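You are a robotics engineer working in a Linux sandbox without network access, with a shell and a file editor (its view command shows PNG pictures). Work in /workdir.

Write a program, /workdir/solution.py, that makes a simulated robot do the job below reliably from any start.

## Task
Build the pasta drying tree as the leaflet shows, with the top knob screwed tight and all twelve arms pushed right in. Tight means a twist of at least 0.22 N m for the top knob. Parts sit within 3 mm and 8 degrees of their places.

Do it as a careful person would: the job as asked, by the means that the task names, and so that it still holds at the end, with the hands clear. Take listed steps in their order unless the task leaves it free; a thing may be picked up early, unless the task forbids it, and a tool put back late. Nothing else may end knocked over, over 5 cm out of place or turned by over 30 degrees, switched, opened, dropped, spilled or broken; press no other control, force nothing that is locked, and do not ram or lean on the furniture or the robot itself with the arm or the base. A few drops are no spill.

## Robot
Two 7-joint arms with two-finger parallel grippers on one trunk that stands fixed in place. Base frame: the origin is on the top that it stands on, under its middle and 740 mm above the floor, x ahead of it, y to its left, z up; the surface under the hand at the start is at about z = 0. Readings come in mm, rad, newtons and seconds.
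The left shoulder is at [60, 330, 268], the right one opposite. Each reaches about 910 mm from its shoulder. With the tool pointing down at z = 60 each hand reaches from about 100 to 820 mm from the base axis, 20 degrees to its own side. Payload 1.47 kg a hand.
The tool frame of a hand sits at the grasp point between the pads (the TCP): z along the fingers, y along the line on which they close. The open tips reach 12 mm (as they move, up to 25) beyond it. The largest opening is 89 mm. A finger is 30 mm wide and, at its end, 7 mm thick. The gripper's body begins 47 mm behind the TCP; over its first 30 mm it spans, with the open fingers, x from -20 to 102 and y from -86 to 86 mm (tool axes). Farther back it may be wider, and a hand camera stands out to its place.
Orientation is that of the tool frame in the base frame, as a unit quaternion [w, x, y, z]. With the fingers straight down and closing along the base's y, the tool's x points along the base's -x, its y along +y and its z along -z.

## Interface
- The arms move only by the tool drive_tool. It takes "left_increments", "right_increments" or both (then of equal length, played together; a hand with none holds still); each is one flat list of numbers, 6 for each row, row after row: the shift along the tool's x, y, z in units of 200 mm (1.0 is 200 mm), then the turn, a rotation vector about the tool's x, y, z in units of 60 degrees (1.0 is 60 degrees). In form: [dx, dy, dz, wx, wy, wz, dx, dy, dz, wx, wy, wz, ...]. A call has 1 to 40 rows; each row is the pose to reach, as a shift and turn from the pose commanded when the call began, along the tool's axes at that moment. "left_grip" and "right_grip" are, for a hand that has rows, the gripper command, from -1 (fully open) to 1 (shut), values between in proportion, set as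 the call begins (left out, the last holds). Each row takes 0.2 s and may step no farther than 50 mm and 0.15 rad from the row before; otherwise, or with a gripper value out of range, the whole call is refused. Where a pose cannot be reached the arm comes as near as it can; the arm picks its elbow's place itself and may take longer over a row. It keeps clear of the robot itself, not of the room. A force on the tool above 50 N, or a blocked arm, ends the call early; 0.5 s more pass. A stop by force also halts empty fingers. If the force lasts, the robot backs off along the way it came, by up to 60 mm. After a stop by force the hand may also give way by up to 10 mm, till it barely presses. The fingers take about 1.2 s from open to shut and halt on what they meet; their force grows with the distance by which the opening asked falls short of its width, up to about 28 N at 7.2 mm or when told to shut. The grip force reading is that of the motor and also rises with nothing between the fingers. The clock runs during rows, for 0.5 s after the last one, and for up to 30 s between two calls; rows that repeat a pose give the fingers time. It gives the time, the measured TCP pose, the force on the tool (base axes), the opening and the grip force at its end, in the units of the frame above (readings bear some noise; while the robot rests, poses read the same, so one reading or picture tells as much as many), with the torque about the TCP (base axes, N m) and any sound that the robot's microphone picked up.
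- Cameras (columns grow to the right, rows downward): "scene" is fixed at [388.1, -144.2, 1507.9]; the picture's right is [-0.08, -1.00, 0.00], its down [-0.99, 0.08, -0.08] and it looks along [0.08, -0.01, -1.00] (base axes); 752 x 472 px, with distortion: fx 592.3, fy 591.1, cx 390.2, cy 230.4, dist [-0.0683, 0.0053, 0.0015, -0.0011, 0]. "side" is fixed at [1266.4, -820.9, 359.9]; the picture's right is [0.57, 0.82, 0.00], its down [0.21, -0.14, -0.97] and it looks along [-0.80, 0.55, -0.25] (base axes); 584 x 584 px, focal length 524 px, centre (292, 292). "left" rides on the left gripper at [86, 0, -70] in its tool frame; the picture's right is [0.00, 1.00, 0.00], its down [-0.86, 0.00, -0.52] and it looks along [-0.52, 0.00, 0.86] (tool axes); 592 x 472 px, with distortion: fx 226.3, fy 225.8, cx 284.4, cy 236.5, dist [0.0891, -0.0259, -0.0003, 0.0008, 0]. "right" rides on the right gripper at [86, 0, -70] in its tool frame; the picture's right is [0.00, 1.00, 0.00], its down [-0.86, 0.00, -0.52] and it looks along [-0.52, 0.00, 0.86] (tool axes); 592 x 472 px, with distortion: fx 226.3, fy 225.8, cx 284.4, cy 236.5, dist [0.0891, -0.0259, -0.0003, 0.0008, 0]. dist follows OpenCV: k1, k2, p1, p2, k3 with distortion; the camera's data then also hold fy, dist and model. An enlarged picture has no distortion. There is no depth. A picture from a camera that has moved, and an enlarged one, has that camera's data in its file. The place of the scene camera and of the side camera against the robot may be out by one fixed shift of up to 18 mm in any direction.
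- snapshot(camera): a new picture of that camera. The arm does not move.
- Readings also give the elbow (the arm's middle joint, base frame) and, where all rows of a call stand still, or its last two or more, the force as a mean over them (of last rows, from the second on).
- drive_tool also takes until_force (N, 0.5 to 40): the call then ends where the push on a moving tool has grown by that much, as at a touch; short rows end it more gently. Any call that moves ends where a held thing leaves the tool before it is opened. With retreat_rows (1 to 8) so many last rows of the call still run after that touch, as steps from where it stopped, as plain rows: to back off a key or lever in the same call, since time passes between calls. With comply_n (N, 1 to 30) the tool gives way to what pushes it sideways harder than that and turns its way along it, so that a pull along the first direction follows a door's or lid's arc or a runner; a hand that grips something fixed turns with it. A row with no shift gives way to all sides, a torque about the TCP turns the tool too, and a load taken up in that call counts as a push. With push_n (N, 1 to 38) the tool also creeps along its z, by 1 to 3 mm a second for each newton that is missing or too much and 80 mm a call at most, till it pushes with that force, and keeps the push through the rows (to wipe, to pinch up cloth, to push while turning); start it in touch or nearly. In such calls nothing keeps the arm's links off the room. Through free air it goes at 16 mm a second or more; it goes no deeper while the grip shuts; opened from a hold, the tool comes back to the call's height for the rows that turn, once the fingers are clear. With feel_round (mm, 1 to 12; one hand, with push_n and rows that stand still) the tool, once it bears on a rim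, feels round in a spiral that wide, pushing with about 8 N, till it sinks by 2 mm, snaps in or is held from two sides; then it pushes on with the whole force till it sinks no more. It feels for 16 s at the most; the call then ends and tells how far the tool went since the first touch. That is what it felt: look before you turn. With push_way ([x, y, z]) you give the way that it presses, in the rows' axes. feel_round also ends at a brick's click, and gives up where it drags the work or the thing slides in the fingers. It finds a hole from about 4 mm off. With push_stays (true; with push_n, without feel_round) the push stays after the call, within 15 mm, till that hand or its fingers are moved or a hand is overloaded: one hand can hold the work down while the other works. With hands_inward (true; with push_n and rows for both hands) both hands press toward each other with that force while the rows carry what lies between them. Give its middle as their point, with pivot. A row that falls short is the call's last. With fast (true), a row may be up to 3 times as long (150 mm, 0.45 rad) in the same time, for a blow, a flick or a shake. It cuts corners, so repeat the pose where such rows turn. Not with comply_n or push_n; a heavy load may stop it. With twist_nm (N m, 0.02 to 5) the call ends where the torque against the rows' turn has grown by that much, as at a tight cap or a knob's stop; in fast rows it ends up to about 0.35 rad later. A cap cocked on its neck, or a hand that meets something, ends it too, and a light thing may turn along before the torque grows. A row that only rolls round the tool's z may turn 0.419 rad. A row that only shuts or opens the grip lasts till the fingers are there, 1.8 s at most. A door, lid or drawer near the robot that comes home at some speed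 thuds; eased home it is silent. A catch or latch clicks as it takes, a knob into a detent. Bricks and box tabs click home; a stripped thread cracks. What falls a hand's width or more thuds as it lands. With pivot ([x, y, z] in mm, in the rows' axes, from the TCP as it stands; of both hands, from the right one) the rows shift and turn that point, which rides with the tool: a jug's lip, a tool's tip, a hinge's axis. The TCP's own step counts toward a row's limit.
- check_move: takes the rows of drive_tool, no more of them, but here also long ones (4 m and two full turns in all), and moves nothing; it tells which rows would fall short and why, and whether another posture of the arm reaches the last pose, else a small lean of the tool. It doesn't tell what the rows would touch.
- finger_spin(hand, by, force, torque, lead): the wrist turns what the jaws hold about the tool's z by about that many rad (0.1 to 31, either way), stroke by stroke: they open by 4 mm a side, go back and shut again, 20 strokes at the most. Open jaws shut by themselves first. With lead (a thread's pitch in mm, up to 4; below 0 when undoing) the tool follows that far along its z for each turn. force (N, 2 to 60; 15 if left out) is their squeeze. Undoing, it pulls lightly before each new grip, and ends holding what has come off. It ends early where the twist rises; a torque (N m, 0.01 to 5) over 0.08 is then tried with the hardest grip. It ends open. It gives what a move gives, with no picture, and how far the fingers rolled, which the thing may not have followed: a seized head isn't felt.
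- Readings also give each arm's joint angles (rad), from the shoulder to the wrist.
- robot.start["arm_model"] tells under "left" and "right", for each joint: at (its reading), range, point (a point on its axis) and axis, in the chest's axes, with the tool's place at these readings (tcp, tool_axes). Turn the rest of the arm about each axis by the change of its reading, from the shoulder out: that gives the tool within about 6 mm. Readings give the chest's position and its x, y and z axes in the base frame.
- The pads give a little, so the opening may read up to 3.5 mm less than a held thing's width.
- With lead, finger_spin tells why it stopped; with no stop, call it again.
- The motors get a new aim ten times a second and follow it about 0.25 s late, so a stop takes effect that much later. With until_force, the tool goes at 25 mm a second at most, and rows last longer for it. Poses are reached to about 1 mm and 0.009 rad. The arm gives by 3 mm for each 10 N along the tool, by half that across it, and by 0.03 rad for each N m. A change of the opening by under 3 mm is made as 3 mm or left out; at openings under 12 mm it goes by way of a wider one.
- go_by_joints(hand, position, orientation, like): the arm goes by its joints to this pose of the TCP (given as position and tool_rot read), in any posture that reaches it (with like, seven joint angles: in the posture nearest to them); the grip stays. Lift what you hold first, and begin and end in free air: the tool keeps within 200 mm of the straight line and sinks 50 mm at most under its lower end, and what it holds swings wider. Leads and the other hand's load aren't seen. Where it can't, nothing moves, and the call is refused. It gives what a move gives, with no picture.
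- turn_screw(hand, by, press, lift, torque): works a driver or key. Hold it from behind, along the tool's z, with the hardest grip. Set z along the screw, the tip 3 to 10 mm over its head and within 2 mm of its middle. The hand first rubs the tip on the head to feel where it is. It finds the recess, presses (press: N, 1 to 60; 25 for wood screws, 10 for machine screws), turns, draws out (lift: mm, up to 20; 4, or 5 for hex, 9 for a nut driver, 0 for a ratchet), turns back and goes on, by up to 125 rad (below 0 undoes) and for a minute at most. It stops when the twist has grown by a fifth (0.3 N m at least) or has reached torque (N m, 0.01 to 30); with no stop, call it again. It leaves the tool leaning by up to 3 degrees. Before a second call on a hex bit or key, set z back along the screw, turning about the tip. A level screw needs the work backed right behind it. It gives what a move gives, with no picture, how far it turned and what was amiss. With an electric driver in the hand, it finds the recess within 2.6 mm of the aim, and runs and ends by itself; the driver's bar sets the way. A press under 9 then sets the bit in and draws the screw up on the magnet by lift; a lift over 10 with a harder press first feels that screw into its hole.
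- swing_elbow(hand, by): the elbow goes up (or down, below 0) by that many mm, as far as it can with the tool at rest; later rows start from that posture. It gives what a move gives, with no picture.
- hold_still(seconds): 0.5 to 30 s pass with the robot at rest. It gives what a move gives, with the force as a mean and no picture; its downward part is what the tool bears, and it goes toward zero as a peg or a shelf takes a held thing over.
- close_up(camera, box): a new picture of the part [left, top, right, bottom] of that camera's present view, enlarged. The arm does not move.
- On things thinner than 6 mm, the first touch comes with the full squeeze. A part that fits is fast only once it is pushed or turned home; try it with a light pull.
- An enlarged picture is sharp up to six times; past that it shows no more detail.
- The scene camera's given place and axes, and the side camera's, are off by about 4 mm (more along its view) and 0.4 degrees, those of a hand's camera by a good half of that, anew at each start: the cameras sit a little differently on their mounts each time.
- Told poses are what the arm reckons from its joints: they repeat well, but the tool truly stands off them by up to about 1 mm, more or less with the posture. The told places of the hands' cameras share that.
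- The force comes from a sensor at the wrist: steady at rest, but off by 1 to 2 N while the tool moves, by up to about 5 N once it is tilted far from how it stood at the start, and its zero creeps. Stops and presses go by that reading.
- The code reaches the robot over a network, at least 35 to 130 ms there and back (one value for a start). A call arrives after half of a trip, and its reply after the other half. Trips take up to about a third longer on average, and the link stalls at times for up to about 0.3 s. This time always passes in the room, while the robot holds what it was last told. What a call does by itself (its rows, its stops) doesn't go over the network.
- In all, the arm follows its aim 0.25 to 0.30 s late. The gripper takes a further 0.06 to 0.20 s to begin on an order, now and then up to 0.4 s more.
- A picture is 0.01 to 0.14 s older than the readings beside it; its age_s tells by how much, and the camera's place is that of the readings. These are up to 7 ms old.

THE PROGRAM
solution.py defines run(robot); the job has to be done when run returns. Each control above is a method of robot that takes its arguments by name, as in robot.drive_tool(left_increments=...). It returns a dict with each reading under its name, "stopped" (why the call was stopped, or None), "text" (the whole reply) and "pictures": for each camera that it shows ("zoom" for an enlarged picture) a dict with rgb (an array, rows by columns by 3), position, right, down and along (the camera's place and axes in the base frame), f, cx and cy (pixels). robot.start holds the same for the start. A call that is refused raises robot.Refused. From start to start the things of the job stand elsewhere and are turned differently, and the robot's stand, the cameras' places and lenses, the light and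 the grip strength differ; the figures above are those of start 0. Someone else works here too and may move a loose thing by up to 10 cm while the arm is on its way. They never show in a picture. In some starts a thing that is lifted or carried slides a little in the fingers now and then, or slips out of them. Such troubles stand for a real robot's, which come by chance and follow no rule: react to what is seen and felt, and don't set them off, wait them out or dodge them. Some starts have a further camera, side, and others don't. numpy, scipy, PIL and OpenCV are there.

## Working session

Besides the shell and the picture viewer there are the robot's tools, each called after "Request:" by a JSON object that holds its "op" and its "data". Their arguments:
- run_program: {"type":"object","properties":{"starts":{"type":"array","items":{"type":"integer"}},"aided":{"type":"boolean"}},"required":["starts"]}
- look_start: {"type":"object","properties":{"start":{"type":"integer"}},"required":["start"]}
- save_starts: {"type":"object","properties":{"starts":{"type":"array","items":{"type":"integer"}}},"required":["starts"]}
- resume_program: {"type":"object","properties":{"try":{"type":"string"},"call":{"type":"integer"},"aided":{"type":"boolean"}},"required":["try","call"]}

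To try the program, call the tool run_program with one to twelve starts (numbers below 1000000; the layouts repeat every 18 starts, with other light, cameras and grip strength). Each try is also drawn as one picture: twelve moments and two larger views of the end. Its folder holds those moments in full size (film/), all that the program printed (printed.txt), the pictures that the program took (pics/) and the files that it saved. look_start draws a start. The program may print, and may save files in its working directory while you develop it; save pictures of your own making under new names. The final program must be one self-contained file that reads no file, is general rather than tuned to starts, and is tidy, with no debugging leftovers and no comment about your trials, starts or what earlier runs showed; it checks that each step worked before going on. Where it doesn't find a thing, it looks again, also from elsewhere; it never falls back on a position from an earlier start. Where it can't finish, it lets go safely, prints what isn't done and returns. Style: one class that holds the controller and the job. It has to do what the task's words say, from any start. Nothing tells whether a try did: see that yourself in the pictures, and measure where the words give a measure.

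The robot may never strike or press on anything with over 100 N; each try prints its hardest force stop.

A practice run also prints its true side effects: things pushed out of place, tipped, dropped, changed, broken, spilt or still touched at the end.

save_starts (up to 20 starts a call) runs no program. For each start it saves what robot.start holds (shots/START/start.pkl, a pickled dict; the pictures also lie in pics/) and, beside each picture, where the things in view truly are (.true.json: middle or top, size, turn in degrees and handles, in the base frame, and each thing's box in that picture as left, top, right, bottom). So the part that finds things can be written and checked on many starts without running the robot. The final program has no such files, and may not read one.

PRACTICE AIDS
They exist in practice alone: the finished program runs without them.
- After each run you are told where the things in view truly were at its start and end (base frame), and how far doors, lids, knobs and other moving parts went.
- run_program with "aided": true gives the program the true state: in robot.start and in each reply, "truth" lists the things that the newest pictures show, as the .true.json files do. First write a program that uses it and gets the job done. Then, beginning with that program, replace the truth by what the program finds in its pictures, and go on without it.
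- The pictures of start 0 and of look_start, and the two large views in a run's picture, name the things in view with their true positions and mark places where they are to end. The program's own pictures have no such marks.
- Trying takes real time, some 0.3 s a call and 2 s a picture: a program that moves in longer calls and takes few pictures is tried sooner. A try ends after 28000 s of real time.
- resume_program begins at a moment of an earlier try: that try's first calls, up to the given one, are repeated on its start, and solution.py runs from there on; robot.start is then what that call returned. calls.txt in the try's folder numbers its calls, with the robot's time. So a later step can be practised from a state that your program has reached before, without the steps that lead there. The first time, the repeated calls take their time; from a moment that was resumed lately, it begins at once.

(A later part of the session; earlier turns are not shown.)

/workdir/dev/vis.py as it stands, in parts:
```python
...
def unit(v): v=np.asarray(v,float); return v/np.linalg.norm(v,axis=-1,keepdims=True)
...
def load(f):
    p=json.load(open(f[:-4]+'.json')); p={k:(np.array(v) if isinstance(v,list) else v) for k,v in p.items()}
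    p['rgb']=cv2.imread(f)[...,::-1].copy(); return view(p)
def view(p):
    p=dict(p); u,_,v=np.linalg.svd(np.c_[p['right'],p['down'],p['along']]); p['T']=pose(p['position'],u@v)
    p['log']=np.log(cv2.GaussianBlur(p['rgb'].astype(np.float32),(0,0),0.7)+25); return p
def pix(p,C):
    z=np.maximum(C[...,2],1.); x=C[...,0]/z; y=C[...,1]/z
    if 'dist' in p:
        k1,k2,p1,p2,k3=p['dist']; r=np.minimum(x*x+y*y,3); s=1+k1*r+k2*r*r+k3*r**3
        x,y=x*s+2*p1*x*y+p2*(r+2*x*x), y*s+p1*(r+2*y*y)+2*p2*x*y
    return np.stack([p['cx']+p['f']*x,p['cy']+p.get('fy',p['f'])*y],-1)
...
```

View /workdir/tmp/a.png

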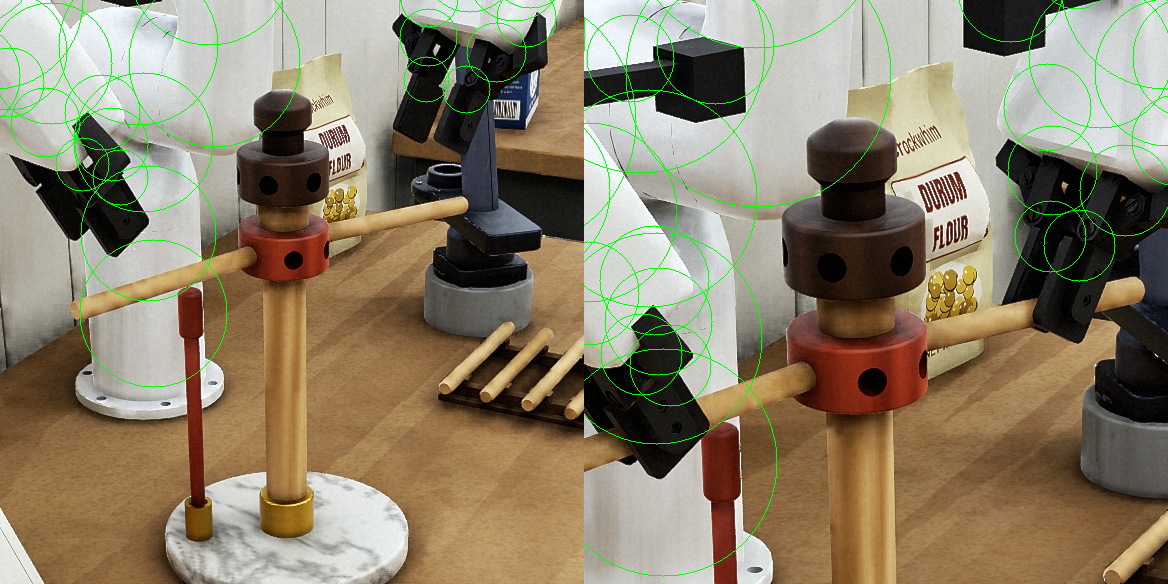

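Request:
{"op": "run_program", "data": {"starts": [20,27,26,21,19,35,18,22,23,24,25,28]}}

```text
start 20: the program ran to its end; ended at 45 s after 48 calls; force stops 0; side effects: none; picture: runs/013_start20/film.png
truly, at the start (base frame, mm): marble foot middle [11.0, -164.0, 22.0], turned 92.0 degrees; beech post middle [266.0, -190.0, 30.0], turned -24.0 degrees; noodle wand middle [211.0, -185.0, 21.0], turned -24.0 degrees; beech spacer middle [-118.0, -41.0, 10.0], turned 116.0 degrees; cherry hub middle [252.0, -416.0, 14.0], turned -83.0 degrees; drying arm middle [312.0, -676.0, 6.0], turned 83.0 degrees; drying arm middle [271.0, -566.0, 22.0], turned 72.0 degrees; drying arm middle [235.0, -555.0, 22.0], turned 72.0 degrees; drying arm middle [201.0, -544.0, 22.0], turned 72.0 degrees; drying arm middle [167.0, -533.0, 22.0], turned 72.0 degrees; drying arm middle [84.0, -493.0, 10.0], turned 141.0 degrees; walnut hub middle [47.0, -593.0, 14.0], turned -88.0 degrees; drying arm middle [316.0, 135.0, 22.0], turned 83.0 degrees; drying arm middle [280.0, 139.0, 22.0], turned 83.0 degrees; drying arm middle [243.0, 144.0, 22.0], turned 83.0 degrees; drying arm middle [208.0, 148.0, 22.0], turned 83.0 degrees
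truly, at the end (base frame, mm): marble foot middle [11.0, -164.0, 22.0], turned 92.0 degrees; beech post middle [266.0, -190.0, 30.0], turned -24.0 degrees; noodle wand middle [211.0, -185.0, 21.0], turned -24.0 degrees; beech spacer middle [-118.0, -41.0, 10.0], turned 116.0 degrees; cherry hub middle [252.0, -416.0, 14.0], turned -83.0 degrees; drying arm middle [312.0, -676.0, 6.0], turned 83.0 degrees; drying arm middle [271.0, -566.0, 22.0], turned 72.0 degrees; drying arm middle [235.0, -555.0, 22.0], turned 72.0 degrees; drying arm middle [201.0, -544.0, 22.0], turned 72.0 degrees; drying arm middle [167.0, -533.0, 22.0], turned 72.0 degrees; drying arm middle [84.0, -493.0, 10.0], turned 141.0 degrees; walnut hub middle [47.0, -593.0, 14.0], turned -88.0 degrees; drying arm middle [316.0, 135.0, 22.0], turned 83.0 degrees; drying arm middle [280.0, 139.0, 22.0], turned 83.0 degrees; drying arm middle [243.0, 144.0, 22.0], turned 83.0 degrees; drying arm middle [208.0, 148.0, 22.0], turned 83.0 degrees
True
right (540, -400, 450) True [-0.487 -0.361  0.37   1.941  0.105  1.016  0.038] 2.7 16.4
right (480, -330, 420) True [-0.246 -0.271  0.262  1.758  0.066  1.649 -0.864] 1.2 20.5
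right (220, -60, 450) True [ 0.742 -0.955  0.166  2.295  0.356  1.316 -0.438] 2.0 24.8
True
left (360, 40, 450) True [ 0.632 -0.557 -0.003  2.117  0.082  1.061 -0.178] 3.8 38.4
left (400, 80, 420) True [ 0.457 -0.29   0.117  1.782  0.031  1.651  1.274] 2.1 43.1

start 27: the program ran to its end; ended at 49 s after 49 calls; force stops 0; side effects: none; picture: runs/013_start27/film.png
truly, at the start (base frame, mm): marble foot middle [57.0, -164.0, 22.0], turned -6.0 degrees; beech post middle [344.0, -23.0, 30.0], turned -7.0 degrees; noodle wand middle [290.0, -34.0, 21.0], turned -7.0 degrees; beech spacer middle [194.0, 60.0, 10.0], turned -119.0 degrees; cherry hub middle [204.0, -85.0, 14.0], turned -8.0 degrees; drying arm middle [407.0, -488.0, 22.0], turned 73.0 degrees; drying arm middle [373.0, -477.0, 22.0], turned 73.0 degrees; drying arm middle [337.0, -466.0, 22.0], turned 73.0 degrees; drying arm middle [303.0, -456.0, 22.0], turned 73.0 degrees; drying arm middle [269.0, -445.0, 22.0], turned 73.0 degrees; drying arm middle [171.0, -408.0, 6.0], turned -101.0 degrees; walnut hub middle [279.0, -244.0, 14.0], turned -54.0 degrees; drying arm middle [438.0, 228.0, 6.0], turned 101.0 degrees; drying arm middle [360.0, 215.0, 22.0], turned 90.0 degrees; drying arm middle [322.0, 215.0, 22.0], turned 90.0 degrees; drying arm middle [286.0, 215.0, 22.0], turned 90.0 degrees
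truly, at the end (base frame, mm): marble foot middle [57.0, -164.0, 22.0], turned -6.0 degrees; beech post middle [344.0, -23.0, 30.0], turned -7.0 degrees; noodle wand middle [290.0, -34.0, 21.0], turned -7.0 degrees; beech spacer middle [194.0, 60.0, 10.0], turned -119.0 degrees; cherry hub middle [204.0, -85.0, 14.0], turned -8.0 degrees; drying arm middle [407.0, -488.0, 22.0], turned 73.0 degrees; drying arm middle [373.0, -477.0, 22.0], turned 73.0 degrees; drying arm middle [337.0, -466.0, 22.0], turned 73.0 degrees; drying arm middle [303.0, -456.0, 22.0], turned 73.0 degrees; drying arm middle [269.0, -445.0, 22.0], turned 73.0 degrees; drying arm middle [171.0, -408.0, 6.0], turned -101.0 degrees; walnut hub middle [279.0, -244.0, 14.0], turned -54.0 degrees; drying arm middle [438.0, 228.0, 6.0], turned 101.0 degrees; drying arm middle [360.0, 215.0, 22.0], turned 90.0 degrees; drying arm middle [322.0, 215.0, 22.0], turned 90.0 degrees; drying arm middle [286.0, 215.0, 22.0], turned 90.0 degrees
True
right (540, -400, 450) True [-0.483 -0.36   0.367  1.939  0.108  1.018  0.037] 4.1 18.4
right (480, -330, 420) True [-0.246 -0.278  0.258  1.765  0.068  1.644 -0.867] 1.2 22.1
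right (220, -60, 450) True [ 0.742 -0.956  0.164  2.299  0.361  1.314 -0.449] 2.3 27.1
True
left (360, 40, 450) True [ 0.508 -0.555  0.08   2.112  0.161  1.073 -0.239] 3.9 41.7
left (400, 80, 420) True [ 0.164 -0.309  0.344  1.782  0.105  1.655  1.203] 2.0 46.8

start 26: the program ran to its end; ended at 52 s after 49 calls; force stops 0; side effects: none; picture: runs/013_start26/film.png
truly, at the start (base frame, mm): marble foot middle [392.0, -229.0, 22.0], turned -63.0 degrees; beech post middle [588.0, -121.0, 30.0], turned 43.0 degrees; noodle wand middle [561.0, -170.0, 21.0], turned 43.0 degrees; beech spacer middle [47.0, -62.0, 10.0], turned 146.0 degrees; cherry hub middle [597.0, -575.0, 14.0], turned -81.0 degrees; drying arm middle [803.0, -308.0, 6.0], turned -53.0 degrees; drying arm middle [715.0, -316.0, 22.0], turned 137.0 degrees; drying arm middle [690.0, -343.0, 22.0], turned 137.0 degrees; drying arm middle [665.0, -369.0, 22.0], turned 137.0 degrees; drying arm middle [641.0, -396.0, 22.0], turned 137.0 degrees; drying arm middle [616.0, -422.0, 22.0], turned 137.0 degrees; walnut hub middle [496.0, -499.0, 14.0], turned -101.0 degrees; drying arm middle [346.0, 164.0, 22.0], turned 137.0 degrees; drying arm middle [380.0, 43.0, 6.0], turned -131.0 degrees; drying arm middle [295.0, 111.0, 22.0], turned 137.0 degrees; drying arm middle [271.0, 85.0, 22.0], turned 137.0 degrees
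truly, at the end (base frame, mm): marble foot middle [392.0, -229.0, 22.0], turned -63.0 degrees; beech post middle [588.0, -121.0, 30.0], turned 43.0 degrees; noodle wand middle [561.0, -170.0, 21.0], turned 43.0 degrees; beech spacer middle [47.0, -62.0, 10.0], turned 146.0 degrees; cherry hub middle [597.0, -575.0, 14.0], turned -81.0 degrees; drying arm middle [803.0, -308.0, 6.0], turned -53.0 degrees; drying arm middle [715.0, -316.0, 22.0], turned 137.0 degrees; drying arm middle [690.0, -343.0, 22.0], turned 137.0 degrees; drying arm middle [665.0, -369.0, 22.0], turned 137.0 degrees; drying arm middle [641.0, -396.0, 22.0], turned 137.0 degrees; drying arm middle [616.0, -422.0, 22.0], turned 137.0 degrees; walnut hub middle [496.0, -499.0, 14.0], turned -101.0 degrees; drying arm middle [346.0, 164.0, 22.0], turned 137.0 degrees; drying arm middle [380.0, 43.0, 6.0], turned -131.0 degrees; drying arm middle [295.0, 111.0, 22.0], turned 137.0 degrees; drying arm middle [271.0, 85.0, 22.0], turned 137.0 degrees
True
right (540, -400, 450) True [-0.272 -0.337  0.201  1.937  0.017  1.014  0.105] 3.9 17.9
right (480, -330, 420) True [-0.175 -0.271  0.201  1.761  0.052  1.646 -0.85 ] 1.1 21.6
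right (220, -60, 450) False [ 0.504 -0.709  0.185  2.112  0.279  1.414 -0.531] 7.9 33.2
True
left (360, 40, 450) True [ 0.506 -0.553  0.079  2.11   0.162  1.073 -0.244] 4.1 45.3
left (400, 80, 420) True [ 0.164 -0.312  0.346  1.784  0.105  1.651  1.201] 2.6 50.4

start 21: the program ran to its end; ended at 54 s after 49 calls; force stops 0; side effects: pressed on summer walls with the arm or base; picture: runs/013_start21/film.png
truly, at the start (base frame, mm): marble foot middle [367.0, -272.0, 22.0], turned -1.0 degrees; beech post middle [550.0, -91.0, 30.0], turned 34.0 degrees; noodle wand middle [515.0, -135.0, 21.0], turned 34.0 degrees; beech spacer middle [125.0, -25.0, 10.0], turned -156.0 degrees; cherry hub middle [532.0, -390.0, 14.0], turned -140.0 degrees; drying arm middle [833.0, -288.0, 10.0], turned 145.0 degrees; drying arm middle [762.0, -297.0, 22.0], turned 123.0 degrees; drying arm middle [731.0, -317.0, 22.0], turned 123.0 degrees; drying arm middle [701.0, -337.0, 22.0], turned 123.0 degrees; drying arm middle [670.0, -356.0, 22.0], turned 123.0 degrees; drying arm middle [640.0, -376.0, 22.0], turned 123.0 degrees; walnut hub middle [619.0, -522.0, 14.0], turned 2.0 degrees; drying arm middle [406.0, 121.0, 22.0], turned 133.0 degrees; drying arm middle [380.0, 97.0, 22.0], turned 133.0 degrees; drying arm middle [352.0, 72.0, 22.0], turned 133.0 degrees; drying arm middle [326.0, 47.0, 22.0], turned 133.0 degrees
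truly, at the end (base frame, mm): marble foot middle [367.0, -272.0, 22.0], turned -1.0 degrees; beech post middle [550.0, -91.0, 30.0], turned 34.0 degrees; noodle wand middle [515.0, -135.0, 21.0], turned 34.0 degrees; beech spacer middle [125.0, -25.0, 10.0], turned -156.0 degrees; cherry hub middle [532.0, -390.0, 14.0], turned -140.0 degrees; drying arm middle [833.0, -288.0, 10.0], turned 145.0 degrees; drying arm middle [762.0, -297.0, 22.0], turned 123.0 degrees; drying arm middle [731.0, -317.0, 22.0], turned 123.0 degrees; drying arm middle [701.0, -337.0, 22.0], turned 123.0 degrees; drying arm middle [670.0, -356.0, 22.0], turned 123.0 degrees; drying arm middle [640.0, -376.0, 22.0], turned 123.0 degrees; walnut hub middle [619.0, -522.0, 14.0], turned 2.0 degrees; drying arm middle [406.0, 121.0, 22.0], turned 133.0 degrees; drying arm middle [380.0, 97.0, 22.0], turned 133.0 degrees; drying arm middle [352.0, 72.0, 22.0], turned 133.0 degrees; drying arm middle [326.0, 47.0, 22.0], turned 133.0 degrees
True
right (540, -400, 450) True [-0.499 -0.361  0.379  1.939  0.112  1.018  0.031] 4.0 17.8
right (480, -330, 420) True [-0.26  -0.274  0.271  1.759  0.07   1.648 -0.869] 1.1 21.0
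right (220, -60, 450) False [ 0.658 -0.695  0.141  2.084  0.251  1.398 -0.443] 10.7 36.0
True
left (360, 40, 450) True [ 0.511 -0.553  0.079  2.107  0.154  1.077 -0.234] 3.9 47.8
left (400, 80, 420) True [ 0.456 -0.293  0.117  1.787  0.035  1.644  1.267] 2.2 52.5

start 19: the program ran to its end; ended at 46 s after 48 calls; force stops 0; side effects: none; picture: runs/013_start19/film.png
truly, at the start (base frame, mm): marble foot middle [229.0, -217.0, 22.0], turned -177.0 degrees; beech post middle [413.0, -304.0, 30.0], turned -4.0 degrees; noodle wand middle [359.0, -318.0, 21.0], turned -4.0 degrees; beech spacer middle [317.0, -45.0, 10.0], turned 163.0 degrees; cherry hub middle [121.0, -450.0, 14.0], turned -153.0 degrees; drying arm middle [465.0, -550.0, 22.0], turned 92.0 degrees; drying arm middle [429.0, -551.0, 22.0], turned 92.0 degrees; drying arm middle [392.0, -552.0, 22.0], turned 92.0 degrees; drying arm middle [356.0, -554.0, 22.0], turned 92.0 degrees; drying arm middle [320.0, -555.0, 22.0], turned 92.0 degrees; drying arm middle [283.0, -513.0, 22.0], turned 92.0 degrees; walnut hub middle [210.0, -658.0, 14.0], turned -162.0 degrees; drying arm middle [477.0, -22.0, 6.0], turned -94.0 degrees; drying arm middle [410.0, 65.0, 22.0], turned 90.0 degrees; drying arm middle [373.0, 65.0, 22.0], turned 90.0 degrees; drying arm middle [337.0, 65.0, 22.0], turned 90.0 degrees
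truly, at the end (base frame, mm): marble foot middle [229.0, -217.0, 22.0], turned -177.0 degrees; beech post middle [413.0, -304.0, 30.0], turned -4.0 degrees; noodle wand middle [359.0, -318.0, 21.0], turned -4.0 degrees; beech spacer middle [317.0, -45.0, 10.0], turned 163.0 degrees; cherry hub middle [121.0, -450.0, 14.0], turned -153.0 degrees; drying arm middle [465.0, -550.0, 22.0], turned 92.0 degrees; drying arm middle [429.0, -551.0, 22.0], turned 92.0 degrees; drying arm middle [392.0, -552.0, 22.0], turned 92.0 degrees; drying arm middle [356.0, -554.0, 22.0], turned 92.0 degrees; drying arm middle [320.0, -555.0, 22.0], turned 92.0 degrees; drying arm middle [283.0, -513.0, 22.0], turned 92.0 degrees; walnut hub middle [210.0, -658.0, 14.0], turned -162.0 degrees; drying arm middle [477.0, -22.0, 6.0], turned -94.0 degrees; drying arm middle [410.0, 65.0, 22.0], turned 90.0 degrees; drying arm middle [373.0, 65.0, 22.0], turned 90.0 degrees; drying arm middle [337.0, 65.0, 22.0], turned 90.0 degrees
True
right (540, -400, 450) True [-0.288 -0.339  0.215  1.939  0.017  1.012  0.105] 3.8 17.7
right (480, -330, 420) True [-0.185 -0.271  0.211  1.761  0.054  1.646 -0.848] 1.3 21.5
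right (220, -60, 450) True [ 0.742 -0.955  0.168  2.295  0.356  1.318 -0.443] 1.3 25.2
True
left (360, 40, 450) True [ 0.634 -0.553 -0.005  2.11   0.08   1.068 -0.178] 4.0 39.5
left (400, 80, 420) True [ 0.452 -0.295  0.12   1.789  0.038  1.644  1.269] 2.2 44.4

start 35: the program ran to its end; ended at 57 s after 49 calls; force stops 0; side effects: none; picture: runs/013_start35/film.png
truly, at the start (base frame, mm): marble foot middle [155.0, -202.0, 22.0], turned -52.0 degrees; beech post middle [438.0, -64.0, 30.0], turned 57.0 degrees; noodle wand middle [424.0, -118.0, 21.0], turned 57.0 degrees; beech spacer middle [99.0, 1.0, 10.0], turned -131.0 degrees; cherry hub middle [354.0, -269.0, 14.0], turned -122.0 degrees; drying arm middle [626.0, -233.0, 22.0], turned 166.0 degrees; drying arm middle [618.0, -268.0, 22.0], turned 166.0 degrees; drying arm middle [609.0, -304.0, 22.0], turned 166.0 degrees; drying arm middle [601.0, -339.0, 22.0], turned 166.0 degrees; drying arm middle [592.0, -374.0, 22.0], turned 166.0 degrees; drying arm middle [456.0, -388.0, 6.0], turned 138.0 degrees; walnut hub middle [426.0, -493.0, 14.0], turned -173.0 degrees; drying arm middle [262.0, 225.0, 6.0], turned -51.0 degrees; drying arm middle [172.0, 208.0, 22.0], turned 133.0 degrees; drying arm middle [144.0, 183.0, 22.0], turned 133.0 degrees; drying arm middle [118.0, 159.0, 22.0], turned 133.0 degrees
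truly, at the end (base frame, mm): marble foot middle [155.0, -202.0, 22.0], turned -52.0 degrees; beech post middle [438.0, -64.0, 30.0], turned 57.0 degrees; noodle wand middle [424.0, -118.0, 21.0], turned 57.0 degrees; beech spacer middle [99.0, 1.0, 10.0], turned -131.0 degrees; cherry hub middle [354.0, -269.0, 14.0], turned -122.0 degrees; drying arm middle [626.0, -233.0, 22.0], turned 166.0 degrees; drying arm middle [618.0, -268.0, 22.0], turned 166.0 degrees; drying arm middle [609.0, -304.0, 22.0], turned 166.0 degrees; drying arm middle [601.0, -339.0, 22.0], turned 166.0 degrees; drying arm middle [592.0, -374.0, 22.0], turned 166.0 degrees; drying arm middle [456.0, -388.0, 6.0], turned 138.0 degrees; walnut hub middle [426.0, -493.0, 14.0], turned -173.0 degrees; drying arm middle [262.0, 225.0, 6.0], turned -51.0 degrees; drying arm middle [172.0, 208.0, 22.0], turned 133.0 degrees; drying arm middle [144.0, 183.0, 22.0], turned 133.0 degrees; drying arm middle [118.0, 159.0, 22.0], turned 133.0 degrees
True
right (540, -400, 450) True [-0.503 -0.361  0.382  1.937  0.119  1.018  0.026] 4.1 18.5
right (480, -330, 420) True [-0.265 -0.279  0.274  1.765  0.075  1.642 -0.866] 1.2 22.3
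right (220, -60, 450) False [ 0.641 -0.846  0.164  2.213  0.349  1.379 -0.476] 10.5 36.9
True
left (360, 40, 450) True [ 0.635 -0.555 -0.009  2.114  0.086  1.063 -0.182] 4.5 49.3
left (400, 80, 420) True [ 0.45  -0.293  0.12   1.785  0.04   1.648  1.271] 2.3 54.7

start 18: the program ran to its end; ended at 51 s after 48 calls; force stops 0; side effects: pressed on summer walls with the arm or base; picture: runs/013_start18/film.png
truly, at the start (base frame, mm): marble foot middle [405.0, -214.0, 22.0], turned -43.0 degrees; beech post middle [556.0, -63.0, 30.0], turned 51.0 degrees; noodle wand middle [536.0, -115.0, 21.0], turned 51.0 degrees; beech spacer middle [133.0, -224.0, 10.0], turned 109.0 degrees; cherry hub middle [610.0, -290.0, 14.0], turned -73.0 degrees; drying arm middle [725.0, -387.0, 22.0], turned 160.0 degrees; drying arm middle [713.0, -421.0, 22.0], turned 160.0 degrees; drying arm middle [701.0, -456.0, 22.0], turned 160.0 degrees; drying arm middle [689.0, -490.0, 22.0], turned 160.0 degrees; drying arm middle [677.0, -523.0, 22.0], turned 160.0 degrees; drying arm middle [665.0, -557.0, 22.0], turned 160.0 degrees; walnut hub middle [511.0, -436.0, 14.0], turned -1.0 degrees; drying arm middle [394.0, 163.0, 6.0], turned -10.0 degrees; drying arm middle [328.0, 107.0, 22.0], turned 155.0 degrees; drying arm middle [312.0, 74.0, 22.0], turned 155.0 degrees; drying arm middle [297.0, 41.0, 22.0], turned 155.0 degrees
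truly, at the end (base frame, mm): marble foot middle [405.0, -214.0, 22.0], turned -43.0 degrees; beech post middle [556.0, -63.0, 30.0], turned 51.0 degrees; noodle wand middle [536.0, -115.0, 21.0], turned 51.0 degrees; beech spacer middle [133.0, -224.0, 10.0], turned 109.0 degrees; cherry hub middle [610.0, -290.0, 14.0], turned -73.0 degrees; drying arm middle [725.0, -387.0, 22.0], turned 160.0 degrees; drying arm middle [713.0, -421.0, 22.0], turned 160.0 degrees; drying arm middle [701.0, -456.0, 22.0], turned 160.0 degrees; drying arm middle [689.0, -490.0, 22.0], turned 160.0 degrees; drying arm middle [677.0, -523.0, 22.0], turned 160.0 degrees; drying arm middle [665.0, -557.0, 22.0], turned 160.0 degrees; walnut hub middle [511.0, -436.0, 14.0], turned -1.0 degrees; drying arm middle [394.0, 163.0, 6.0], turned -10.0 degrees; drying arm middle [328.0, 107.0, 22.0], turned 155.0 degrees; drying arm middle [312.0, 74.0, 22.0], turned 155.0 degrees; drying arm middle [297.0, 41.0, 22.0], turned 155.0 degrees
True
right (540, -400, 450) True [-0.264 -0.335  0.195  1.937  0.009  1.016  0.105] 4.0 17.5
right (480, -330, 420) True [-0.18  -0.272  0.202  1.763  0.056  1.642 -0.85 ] 1.2 20.7
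right (220, -60, 450) False [ 0.649 -0.695  0.147  2.077  0.26   1.4   -0.447] 9.5 34.1
True
left (360, 40, 450) True [ 0.51  -0.552  0.08   2.107  0.157  1.077 -0.237] 4.1 45.0
left (400, 80, 420) True [ 0.461 -0.293  0.11   1.787  0.037  1.646  1.269] 2.3 49.5

start 22: the program ran to its end; ended at 53 s after 49 calls; force stops 0; side effects: none; picture: runs/013_start22/film.png
truly, at the start (base frame, mm): marble foot middle [348.0, -279.0, 22.0], turned 6.0 degrees; beech post middle [437.0, -50.0, 30.0], turned 51.0 degrees; noodle wand middle [417.0, -102.0, 21.0], turned 51.0 degrees; beech spacer middle [211.0, -90.0, 10.0], turned -163.0 degrees; cherry hub middle [500.0, -369.0, 14.0], turned -143.0 degrees; drying arm middle [713.0, -340.0, 22.0], turned 138.0 degrees; drying arm middle [689.0, -367.0, 22.0], turned 138.0 degrees; drying arm middle [665.0, -394.0, 22.0], turned 138.0 degrees; drying arm middle [641.0, -421.0, 22.0], turned 138.0 degrees; drying arm middle [617.0, -448.0, 22.0], turned 138.0 degrees; drying arm middle [593.0, -475.0, 22.0], turned 138.0 degrees; walnut hub middle [610.0, -211.0, 14.0], turned 118.0 degrees; drying arm middle [288.0, 123.0, 22.0], turned 115.0 degrees; drying arm middle [255.0, 108.0, 22.0], turned 115.0 degrees; drying arm middle [221.0, 93.0, 22.0], turned 115.0 degrees; drying arm middle [188.0, 78.0, 22.0], turned 115.0 degrees
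truly, at the end (base frame, mm): marble foot middle [348.0, -279.0, 22.0], turned 6.0 degrees; beech post middle [437.0, -50.0, 30.0], turned 51.0 degrees; noodle wand middle [417.0, -102.0, 21.0], turned 51.0 degrees; beech spacer middle [211.0, -90.0, 10.0], turned -163.0 degrees; cherry hub middle [500.0, -369.0, 14.0], turned -143.0 degrees; drying arm middle [713.0, -340.0, 22.0], turned 138.0 degrees; drying arm middle [689.0, -367.0, 22.0], turned 138.0 degrees; drying arm middle [665.0, -394.0, 22.0], turned 138.0 degrees; drying arm middle [641.0, -421.0, 22.0], turned 138.0 degrees; drying arm middle [617.0, -448.0, 22.0], turned 138.0 degrees; drying arm middle [593.0, -475.0, 22.0], turned 138.0 degrees; walnut hub middle [610.0, -211.0, 14.0], turned 118.0 degrees; drying arm middle [288.0, 123.0, 22.0], turned 115.0 degrees; drying arm middle [255.0, 108.0, 22.0], turned 115.0 degrees; drying arm middle [221.0, 93.0, 22.0], turned 115.0 degrees; drying arm middle [188.0, 78.0, 22.0], turned 115.0 degrees
True
right (540, -400, 450) True [-0.496 -0.36   0.377  1.937  0.11   1.018  0.037] 3.8 17.1
right (480, -330, 420) True [-0.255 -0.274  0.267  1.761  0.072  1.646 -0.866] 1.0 20.3
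right (220, -60, 450) False [ 0.616 -0.696  0.162  2.061  0.262  1.415 -0.463] 10.3 35.2
True
left (360, 40, 450) True [ 0.637 -0.552 -0.009  2.112  0.084  1.066 -0.182] 3.9 46.8
left (400, 80, 420) True [ 0.457 -0.297  0.113  1.791  0.038  1.642  1.271] 2.1 51.5

start 23: the program ran to its end; ended at 53 s after 48 calls; force stops 0; side effects: none; picture: runs/013_start23/film.png
truly, at the start (base frame, mm): marble foot middle [337.0, -345.0, 22.0], turned -139.0 degrees; beech post middle [539.0, -73.0, 30.0], turned 45.0 degrees; noodle wand middle [514.0, -123.0, 21.0], turned 45.0 degrees; beech spacer middle [417.0, -237.0, 10.0], turned -53.0 degrees; cherry hub middle [551.0, -269.0, 14.0], turned 58.0 degrees; drying arm middle [785.0, -296.0, 22.0], turned 135.0 degrees; drying arm middle [760.0, -322.0, 22.0], turned 135.0 degrees; drying arm middle [734.0, -348.0, 22.0], turned 135.0 degrees; drying arm middle [708.0, -374.0, 22.0], turned 135.0 degrees; drying arm middle [683.0, -399.0, 22.0], turned 135.0 degrees; drying arm middle [657.0, -425.0, 22.0], turned 135.0 degrees; walnut hub middle [594.0, -567.0, 14.0], turned 34.0 degrees; drying arm middle [326.0, 202.0, 6.0], turned -23.0 degrees; drying arm middle [314.0, 123.0, 22.0], turned 135.0 degrees; drying arm middle [288.0, 97.0, 22.0], turned 135.0 degrees; drying arm middle [263.0, 72.0, 22.0], turned 135.0 degrees
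truly, at the end (base frame, mm): marble foot middle [337.0, -345.0, 22.0], turned -139.0 degrees; beech post middle [539.0, -73.0, 30.0], turned 45.0 degrees; noodle wand middle [514.0, -123.0, 21.0], turned 45.0 degrees; beech spacer middle [417.0, -237.0, 10.0], turned -53.0 degrees; cherry hub middle [551.0, -269.0, 14.0], turned 58.0 degrees; drying arm middle [785.0, -296.0, 22.0], turned 135.0 degrees; drying arm middle [760.0, -322.0, 22.0], turned 135.0 degrees; drying arm middle [734.0, -348.0, 22.0], turned 135.0 degrees; drying arm middle [708.0, -374.0, 22.0], turned 135.0 degrees; drying arm middle [683.0, -399.0, 22.0], turned 135.0 degrees; drying arm middle [657.0, -425.0, 22.0], turned 135.0 degrees; walnut hub middle [594.0, -567.0, 14.0], turned 34.0 degrees; drying arm middle [326.0, 202.0, 6.0], turned -23.0 degrees; drying arm middle [314.0, 123.0, 22.0], turned 135.0 degrees; drying arm middle [288.0, 97.0, 22.0], turned 135.0 degrees; drying arm middle [263.0, 72.0, 22.0], turned 135.0 degrees
True
right (540, -400, 450) True [-0.269 -0.34   0.197  1.943  0.012  1.007  0.105] 4.1 17.6
right (480, -330, 420) True [-0.183 -0.274  0.208  1.765  0.056  1.641 -0.852] 1.2 21.1
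right (220, -60, 450) False [ 0.644 -0.696  0.15   2.072  0.257  1.407 -0.454] 9.7 35.1
True
left (360, 40, 450) True [ 0.644 -0.552 -0.016  2.11   0.08   1.068 -0.18 ] 4.3 46.6
left (400, 80, 420) True [ 0.461 -0.293  0.117  1.785  0.031  1.646  1.274] 2.2 51.5

start 24: the program ran to its end; ended at 59 s after 50 calls; force stops 0; side effects: none; picture: runs/013_start24/film.png
truly, at the start (base frame, mm): marble foot middle [319.0, -293.0, 22.0], turned -122.0 degrees; beech post middle [522.0, -65.0, 30.0], turned 24.0 degrees; noodle wand middle [481.0, -103.0, 21.0], turned 24.0 degrees; beech spacer middle [388.0, 56.0, 10.0], turned -7.0 degrees; cherry hub middle [477.0, -378.0, 14.0], turned 38.0 degrees; drying arm middle [843.0, -300.0, 6.0], turned -58.0 degrees; drying arm middle [750.0, -297.0, 22.0], turned 142.0 degrees; drying arm middle [727.0, -326.0, 22.0], turned 142.0 degrees; drying arm middle [705.0, -354.0, 22.0], turned 142.0 degrees; drying arm middle [683.0, -382.0, 22.0], turned 142.0 degrees; drying arm middle [567.0, -380.0, 6.0], turned 136.0 degrees; walnut hub middle [617.0, -247.0, 14.0], turned 131.0 degrees; drying arm middle [275.0, 256.0, 6.0], turned -50.0 degrees; drying arm middle [297.0, 145.0, 22.0], turned 139.0 degrees; drying arm middle [273.0, 117.0, 22.0], turned 139.0 degrees; drying arm middle [249.0, 90.0, 22.0], turned 139.0 degrees
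truly, at the end (base frame, mm): marble foot middle [319.0, -293.0, 22.0], turned -122.0 degrees; beech post middle [522.0, -65.0, 30.0], turned 24.0 degrees; noodle wand middle [481.0, -103.0, 21.0], turned 24.0 degrees; beech spacer middle [388.0, 56.0, 10.0], turned -7.0 degrees; cherry hub middle [477.0, -378.0, 14.0], turned 38.0 degrees; drying arm middle [843.0, -300.0, 6.0], turned -58.0 degrees; drying arm middle [750.0, -297.0, 22.0], turned 142.0 degrees; drying arm middle [727.0, -326.0, 22.0], turned 142.0 degrees; drying arm middle [705.0, -354.0, 22.0], turned 142.0 degrees; drying arm middle [683.0, -382.0, 22.0], turned 142.0 degrees; drying arm middle [567.0, -380.0, 6.0], turned 136.0 degrees; walnut hub middle [617.0, -247.0, 14.0], turned 131.0 degrees; drying arm middle [275.0, 256.0, 6.0], turned -50.0 degrees; drying arm middle [297.0, 145.0, 22.0], turned 139.0 degrees; drying arm middle [273.0, 117.0, 22.0], turned 139.0 degrees; drying arm middle [249.0, 90.0, 22.0], turned 139.0 degrees
True
right (540, -400, 450) True [-0.496 -0.358  0.379  1.937  0.115  1.019  0.033] 4.1 19.1
right (480, -330, 420) True [-0.258 -0.281  0.269  1.766  0.072  1.641 -0.871] 1.1 23.0
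right (220, -60, 450) False [ 0.564 -0.702  0.178  2.084  0.29   1.419 -0.496] 10.6 38.6
True
left (360, 40, 450) True [ 0.504 -0.557  0.084  2.112  0.162  1.07  -0.243] 4.8 51.7
left (400, 80, 420) True [ 0.157 -0.318  0.349  1.787  0.106  1.649  1.196] 2.2 57.1

start 25: the program ran to its end; ended at 50 s after 48 calls; force stops 0; side effects: none; picture: runs/013_start25/film.png
truly, at the start (base frame, mm): marble foot middle [330.0, -315.0, 22.0], turned -53.0 degrees; beech post middle [422.0, -102.0, 30.0], turned 35.0 degrees; noodle wand middle [389.0, -146.0, 21.0], turned 35.0 degrees; beech spacer middle [250.0, -83.0, 10.0], turned -44.0 degrees; cherry hub middle [431.0, -461.0, 14.0], turned 122.0 degrees; drying arm middle [705.0, -369.0, 22.0], turned 118.0 degrees; drying arm middle [674.0, -386.0, 22.0], turned 118.0 degrees; drying arm middle [641.0, -403.0, 22.0], turned 118.0 degrees; drying arm middle [609.0, -420.0, 22.0], turned 118.0 degrees; drying arm middle [577.0, -437.0, 22.0], turned 118.0 degrees; drying arm middle [546.0, -454.0, 22.0], turned 118.0 degrees; walnut hub middle [551.0, -280.0, 14.0], turned 179.0 degrees; drying arm middle [301.0, 127.0, 22.0], turned 124.0 degrees; drying arm middle [271.0, 107.0, 22.0], turned 124.0 degrees; drying arm middle [240.0, 87.0, 22.0], turned 124.0 degrees; drying arm middle [210.0, 67.0, 22.0], turned 124.0 degrees
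truly, at the end (base frame, mm): marble foot middle [330.0, -315.0, 22.0], turned -53.0 degrees; beech post middle [422.0, -102.0, 30.0], turned 35.0 degrees; noodle wand middle [389.0, -146.0, 21.0], turned 35.0 degrees; beech spacer middle [250.0, -83.0, 10.0], turned -44.0 degrees; cherry hub middle [431.0, -461.0, 14.0], turned 122.0 degrees; drying arm middle [705.0, -369.0, 22.0], turned 118.0 degrees; drying arm middle [674.0, -386.0, 22.0], turned 118.0 degrees; drying arm middle [641.0, -403.0, 22.0], turned 118.0 degrees; drying arm middle [609.0, -420.0, 22.0], turned 118.0 degrees; drying arm middle [577.0, -437.0, 22.0], turned 118.0 degrees; drying arm middle [546.0, -454.0, 22.0], turned 118.0 degrees; walnut hub middle [551.0, -280.0, 14.0], turned 179.0 degrees; drying arm middle [301.0, 127.0, 22.0], turned 124.0 degrees; drying arm middle [271.0, 107.0, 22.0], turned 124.0 degrees; drying arm middle [240.0, 87.0, 22.0], turned 124.0 degrees; drying arm middle [210.0, 67.0, 22.0], turned 124.0 degrees
True
right (540, -400, 450) True [-0.291 -0.337  0.218  1.937  0.019  1.016  0.096] 3.9 17.3
right (480, -330, 420) True [-0.194 -0.272  0.218  1.763  0.056  1.644 -0.853] 1.2 20.6
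right (220, -60, 450) False [ 0.714 -0.843  0.134  2.217  0.297  1.365 -0.428] 8.9 32.5
True
left (360, 40, 450) True [ 0.634 -0.553 -0.007  2.112  0.086  1.066 -0.182] 4.0 43.6
left (400, 80, 420) True [ 0.454 -0.293  0.122  1.785  0.031  1.644  1.272] 2.7 48.4

start 28: the program ran to its end; ended at 51 s after 48 calls; force stops 0; side effects: none; picture: runs/013_start28/film.png
truly, at the start (base frame, mm): marble foot middle [350.0, -289.0, 22.0], turned -84.0 degrees; beech post middle [506.0, -84.0, 30.0], turned 38.0 degrees; noodle wand middle [474.0, -131.0, 21.0], turned 38.0 degrees; beech spacer middle [334.0, -72.0, 10.0], turned -93.0 degrees; cherry hub middle [538.0, -467.0, 14.0], turned 168.0 degrees; drying arm middle [817.0, -322.0, 6.0], turned 133.0 degrees; drying arm middle [706.0, -316.0, 22.0], turned 130.0 degrees; drying arm middle [678.0, -339.0, 22.0], turned 130.0 degrees; drying arm middle [650.0, -363.0, 22.0], turned 130.0 degrees; drying arm middle [623.0, -386.0, 22.0], turned 130.0 degrees; drying arm middle [595.0, -409.0, 22.0], turned 130.0 degrees; walnut hub middle [503.0, -571.0, 14.0], turned 98.0 degrees; drying arm middle [249.0, 182.0, 22.0], turned 151.0 degrees; drying arm middle [232.0, 151.0, 22.0], turned 151.0 degrees; drying arm middle [214.0, 118.0, 22.0], turned 151.0 degrees; drying arm middle [197.0, 87.0, 22.0], turned 151.0 degrees
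truly, at the end (base frame, mm): marble foot middle [350.0, -289.0, 22.0], turned -84.0 degrees; beech post middle [506.0, -84.0, 30.0], turned 38.0 degrees; noodle wand middle [474.0, -131.0, 21.0], turned 38.0 degrees; beech spacer middle [334.0, -72.0, 10.0], turned -93.0 degrees; cherry hub middle [538.0, -467.0, 14.0], turned 168.0 degrees; drying arm middle [817.0, -322.0, 6.0], turned 133.0 degrees; drying arm middle [706.0, -316.0, 22.0], turned 130.0 degrees; drying arm middle [678.0, -339.0, 22.0], turned 130.0 degrees; drying arm middle [650.0, -363.0, 22.0], turned 130.0 degrees; drying arm middle [623.0, -386.0, 22.0], turned 130.0 degrees; drying arm middle [595.0, -409.0, 22.0], turned 130.0 degrees; walnut hub middle [503.0, -571.0, 14.0], turned 98.0 degrees; drying arm middle [249.0, 182.0, 22.0], turned 151.0 degrees; drying arm middle [232.0, 151.0, 22.0], turned 151.0 degrees; drying arm middle [214.0, 118.0, 22.0], turned 151.0 degrees; drying arm middle [197.0, 87.0, 22.0], turned 151.0 degrees
True
right (540, -400, 450) True [-0.302 -0.337  0.223  1.936  0.024  1.016  0.098] 4.4 17.7
right (480, -330, 420) True [-0.185 -0.269  0.209  1.759  0.052  1.646 -0.852] 1.1 21.1
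right (220, -60, 450) False [ 0.616 -0.85   0.173  2.206  0.365  1.403 -0.487] 8.6 33.2
True
left (360, 40, 450) True [ 0.639 -0.553 -0.01   2.11   0.079  1.068 -0.175] 4.0 44.2
left (400, 80, 420) True [ 0.459 -0.291  0.117  1.784  0.033  1.649  1.271] 2.1 49.0
```

```bash
cd /workdir; cat > tmp/t.py <<'EOF'
import pickle,cv2,numpy as np
ims=[]
for s in (21,27,20):
    D=pickle.load(open(f'runs/013_start{s}/survey.pkl','rb'))
    W=[d for d in D if d['kind']=='wide'][::2]
    if len(W)==5: W=W[:2]+W[3:]
    ims.append(np.hstack([cv2.resize(d['p']['rgb'][...,::-1],None,fx=.8,fy=.8,interpolation=cv2.INTER_AREA) for d in W]))
cv2.imwrite('tmp/a.png',np.vstack(ims))
EOF
python3 tmp/t.py; grep -v -e snapshot -e close_up runs/013_start21/calls.txt | cut -c1-200
```

```text
1 1.6 s drive_tool
2 3.4 s drive_tool
3 5.2 s go_by_joints
4 7.1 s go_by_joints
5 8.9 s go_by_joints
6 10.8 s go_by_joints
7 12.6 s go_by_joints
8 14.4 s go_by_joints
9 16.1 s go_by_joints
10 17.8 s go_by_joints
16 19.4 s drive_tool
18 21.0 s go_by_joints
20 22.5 s drive_tool
22 24.7 s go_by_joints
23 26.8 s go_by_joints
24 28.5 s go_by_joints
25 30.3 s go_by_joints
26 31.4 s go_by_joints
27 32.4 s go_by_joints
28 33.3 s go_by_joints
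29 34.2 s go_by_joints
30 35.1 s go_by_joints
31 36.0 s go_by_joints
32 37.9 s go_by_joints
33 40.6 s go_by_joints
34 42.5 s go_by_joints
35 44.4 s go_by_joints
36 46.1 s go_by_joints
37 47.8 s go_by_joints
43 49.3 s drive_tool
45 51.0 s go_by_joints
46 52.5 s go_by_joints
48 54.0 s drive_tool
```

View /workdir/tmp/a.png

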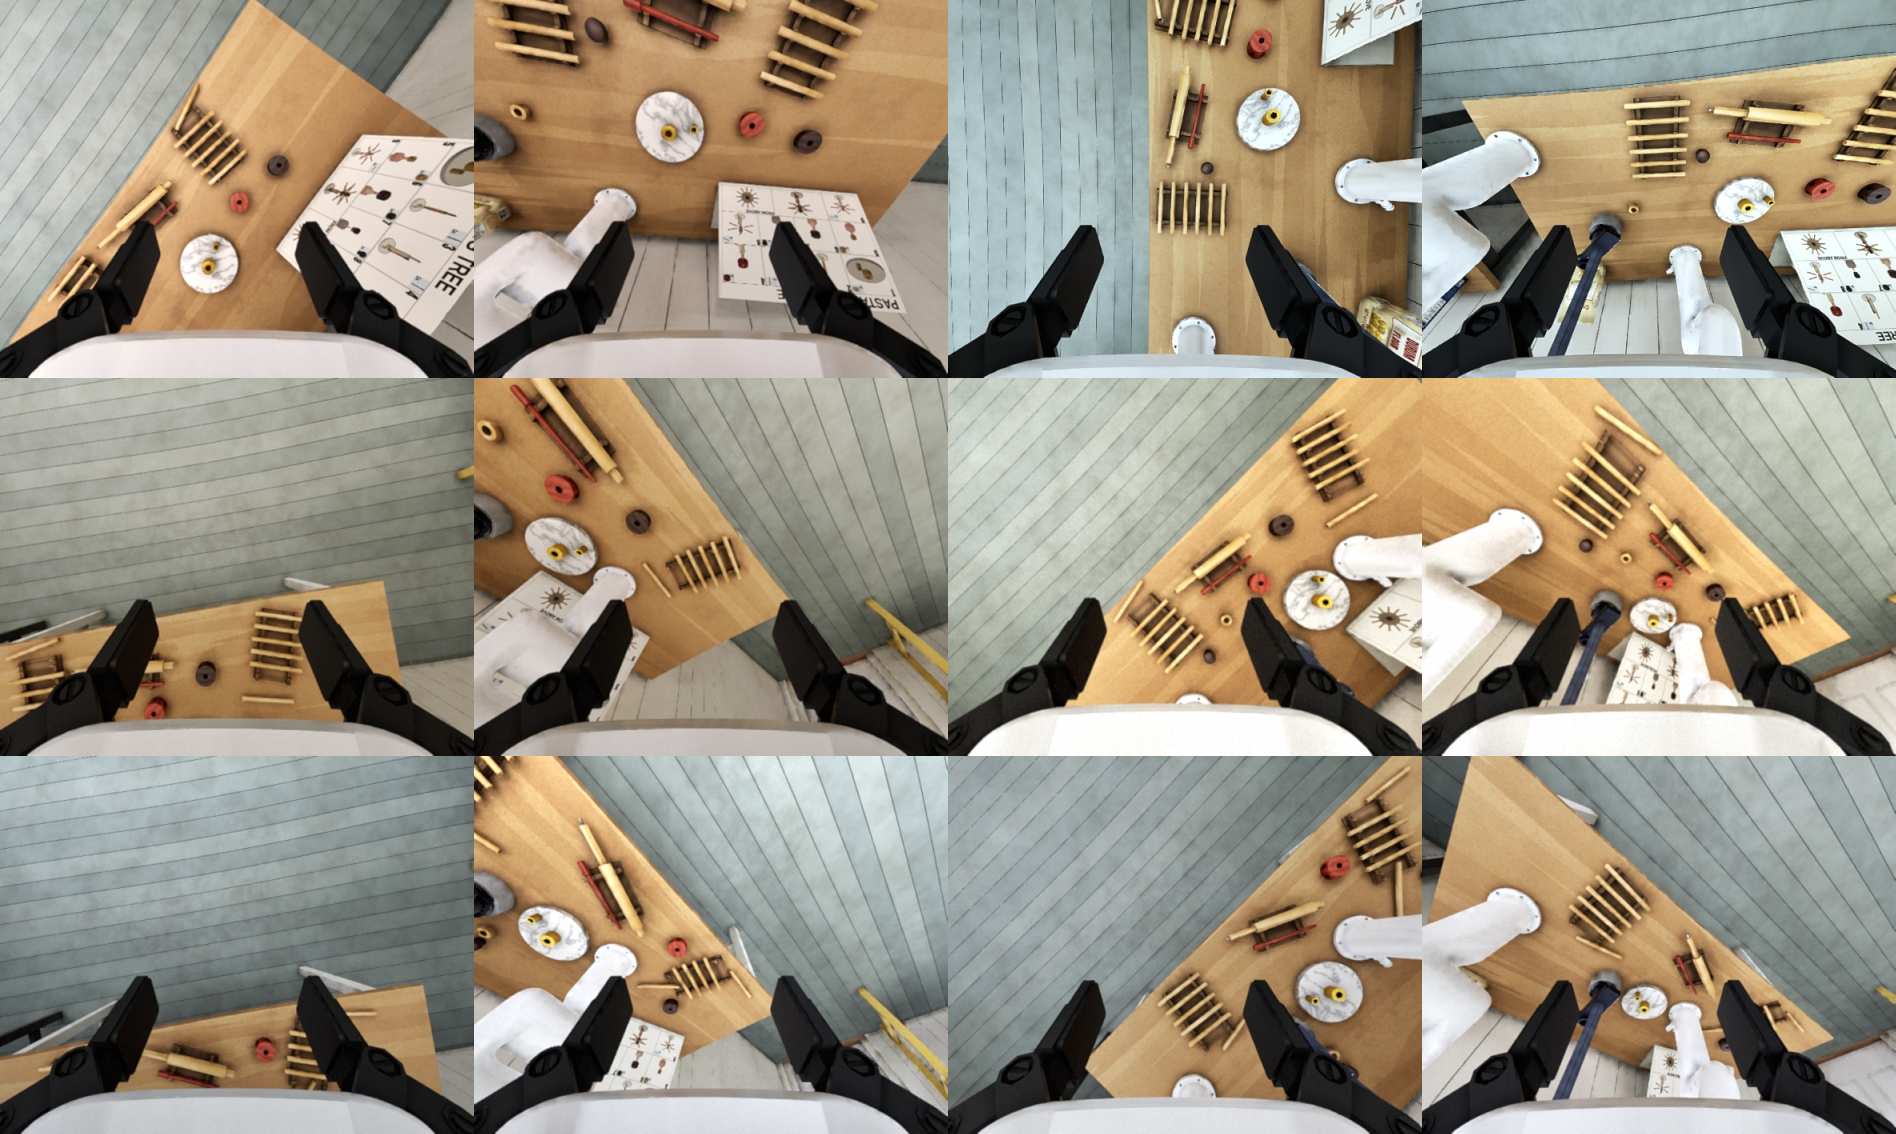

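```bash
cd /workdir; cat > tmp/st.py <<'EOF'
import sys,pickle,time; sys.path.insert(0,'.'); sys.path.insert(0,'dev')
from solution import *
import vis
def hand_mask(p):
    m=np.ones(p['rgb'].shape[:2],np.uint8)
    cv2.fillPoly(m,[np.array([(0,405),(100,345),(160,268),(205,268),(205,330),(150,405),(420,405),(362,330),(362,268),(410,268),(470,345),(592,405),(592,472),(0,472)])],0)
    return m
def stereo(a,b):
    base=b['T'][:3,3]-a['T'][:3,3]; x=unit(base); y=unit(np.cross(a['T'][:3,2],x)); R=np.c_[x,y,np.cross(x,y)]
    f,W,H,N=240.,640,500,112
    u,v=np.meshgrid(np.arange(-N,W)-W/2,np.arange(H)-H/2); rays=np.stack([u/f,v/f,np.ones_like(u)],-1)@R.T
    ims,ms=[],[]
    for p in (a,b):
        M=vis.pix(p,rays@p['T'][:3,:3]*100).astype(np.float32)
        ims.append(cv2.remap(cv2.GaussianBlur(p['rgb'],(0,0),.7),M,None,cv2.INTER_LINEAR)); ms.append(cv2.remap(hand_mask(p),M,None,cv2.INTER_NEAREST))
    d=cv2.StereoSGBM_create(0,N,5,P1=600,P2=4000,disp12MaxDiff=1,uniquenessRatio=10,speckleWindowSize=150,speckleRange=1,mode=cv2.STEREO_SGBM_MODE_HH).compute(*ims)/16.
    cols=np.clip(np.arange(W+N)-np.rint(d).astype(int),0,W+N-1)
    ok=(d>8)&(ms[0]>0)&(np.take_along_axis(ms[1],cols,1)>0)
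    g=[cv2.cvtColor(i,cv2.COLOR_RGB2GRAY).astype(np.float32) for i in ims]
    g[1]=cv2.remap(g[1],(np.arange(W+N)-d).astype(np.float32),(v+H/2).astype(np.float32),cv2.INTER_LINEAR)
    s=[cv2.Sobel(i,cv2.CV_32F,1,0)/8 for i in g]; B=lambda x:cv2.blur(x,(7,7))
    ncc=B(s[0]*s[1])/np.sqrt(B(s[0]**2)*B(s[1]**2)+1e-6)
    ok&=(ncc>.8)&(B(s[0]**2)>.3)
    P=a['T'][:3,3]+rays*(f*np.linalg.norm(base)/np.maximum(d,1))[...,None]
    return P,ok,ims[0]
if __name__=='__main__':
  rows=[]
  for s in (21,27,20,18):
    D=pickle.load(open(f'runs/013_start{s}/survey.pkl','rb'))
    W=[d for d in D if d['kind']=='wide']; row=[]; top=np.full((400,400,3),40,np.uint8); allP=[]
    for A,B in zip(W[::2],W[1::2]):
        t=time.time(); P,ok,im=stereo(vis.view(A['p']),vis.view(B['p']))
        c=cv2.applyColorMap(np.clip((P[...,2]+100)/600*255,0,255).astype(np.uint8),cv2.COLORMAP_JET); o=im[...,::-1]//2; o[ok]=c[ok]
        row.append(cv2.resize(o[:,112:],(380,297),interpolation=cv2.INTER_NEAREST)); allP.append(np.c_[P[ok],c[ok]])
    P=np.vstack(allP); P=P[(P[:,2]>-60)]; P=P[np.argsort(P[:,2])]; i=((1000-P[:,0])/4).astype(int); j=((600-P[:,1])/4).astype(int); k=(i>=0)&(i<400)&(j>=0)&(j<400); top[i[k],j[k]]=P[k,3:]
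    for y in (330,-330): cv2.circle(top,((600-y)//4,(1000-60)//4),15,(255,255,255),1)
    if len(row)==5: row=row[:2]+row[3:]
    row=np.hstack(row); rows.append(np.hstack([np.vstack([row,np.zeros((103,row.shape[1],3),np.uint8)]),top])); print(time.time()-t)
  cv2.imwrite('tmp/a.png',np.vstack(rows))
EOF
python3 tmp/st.py
```

```text
0.2620394229888916
0.24304604530334473
0.250551700592041
0.2443242073059082
```

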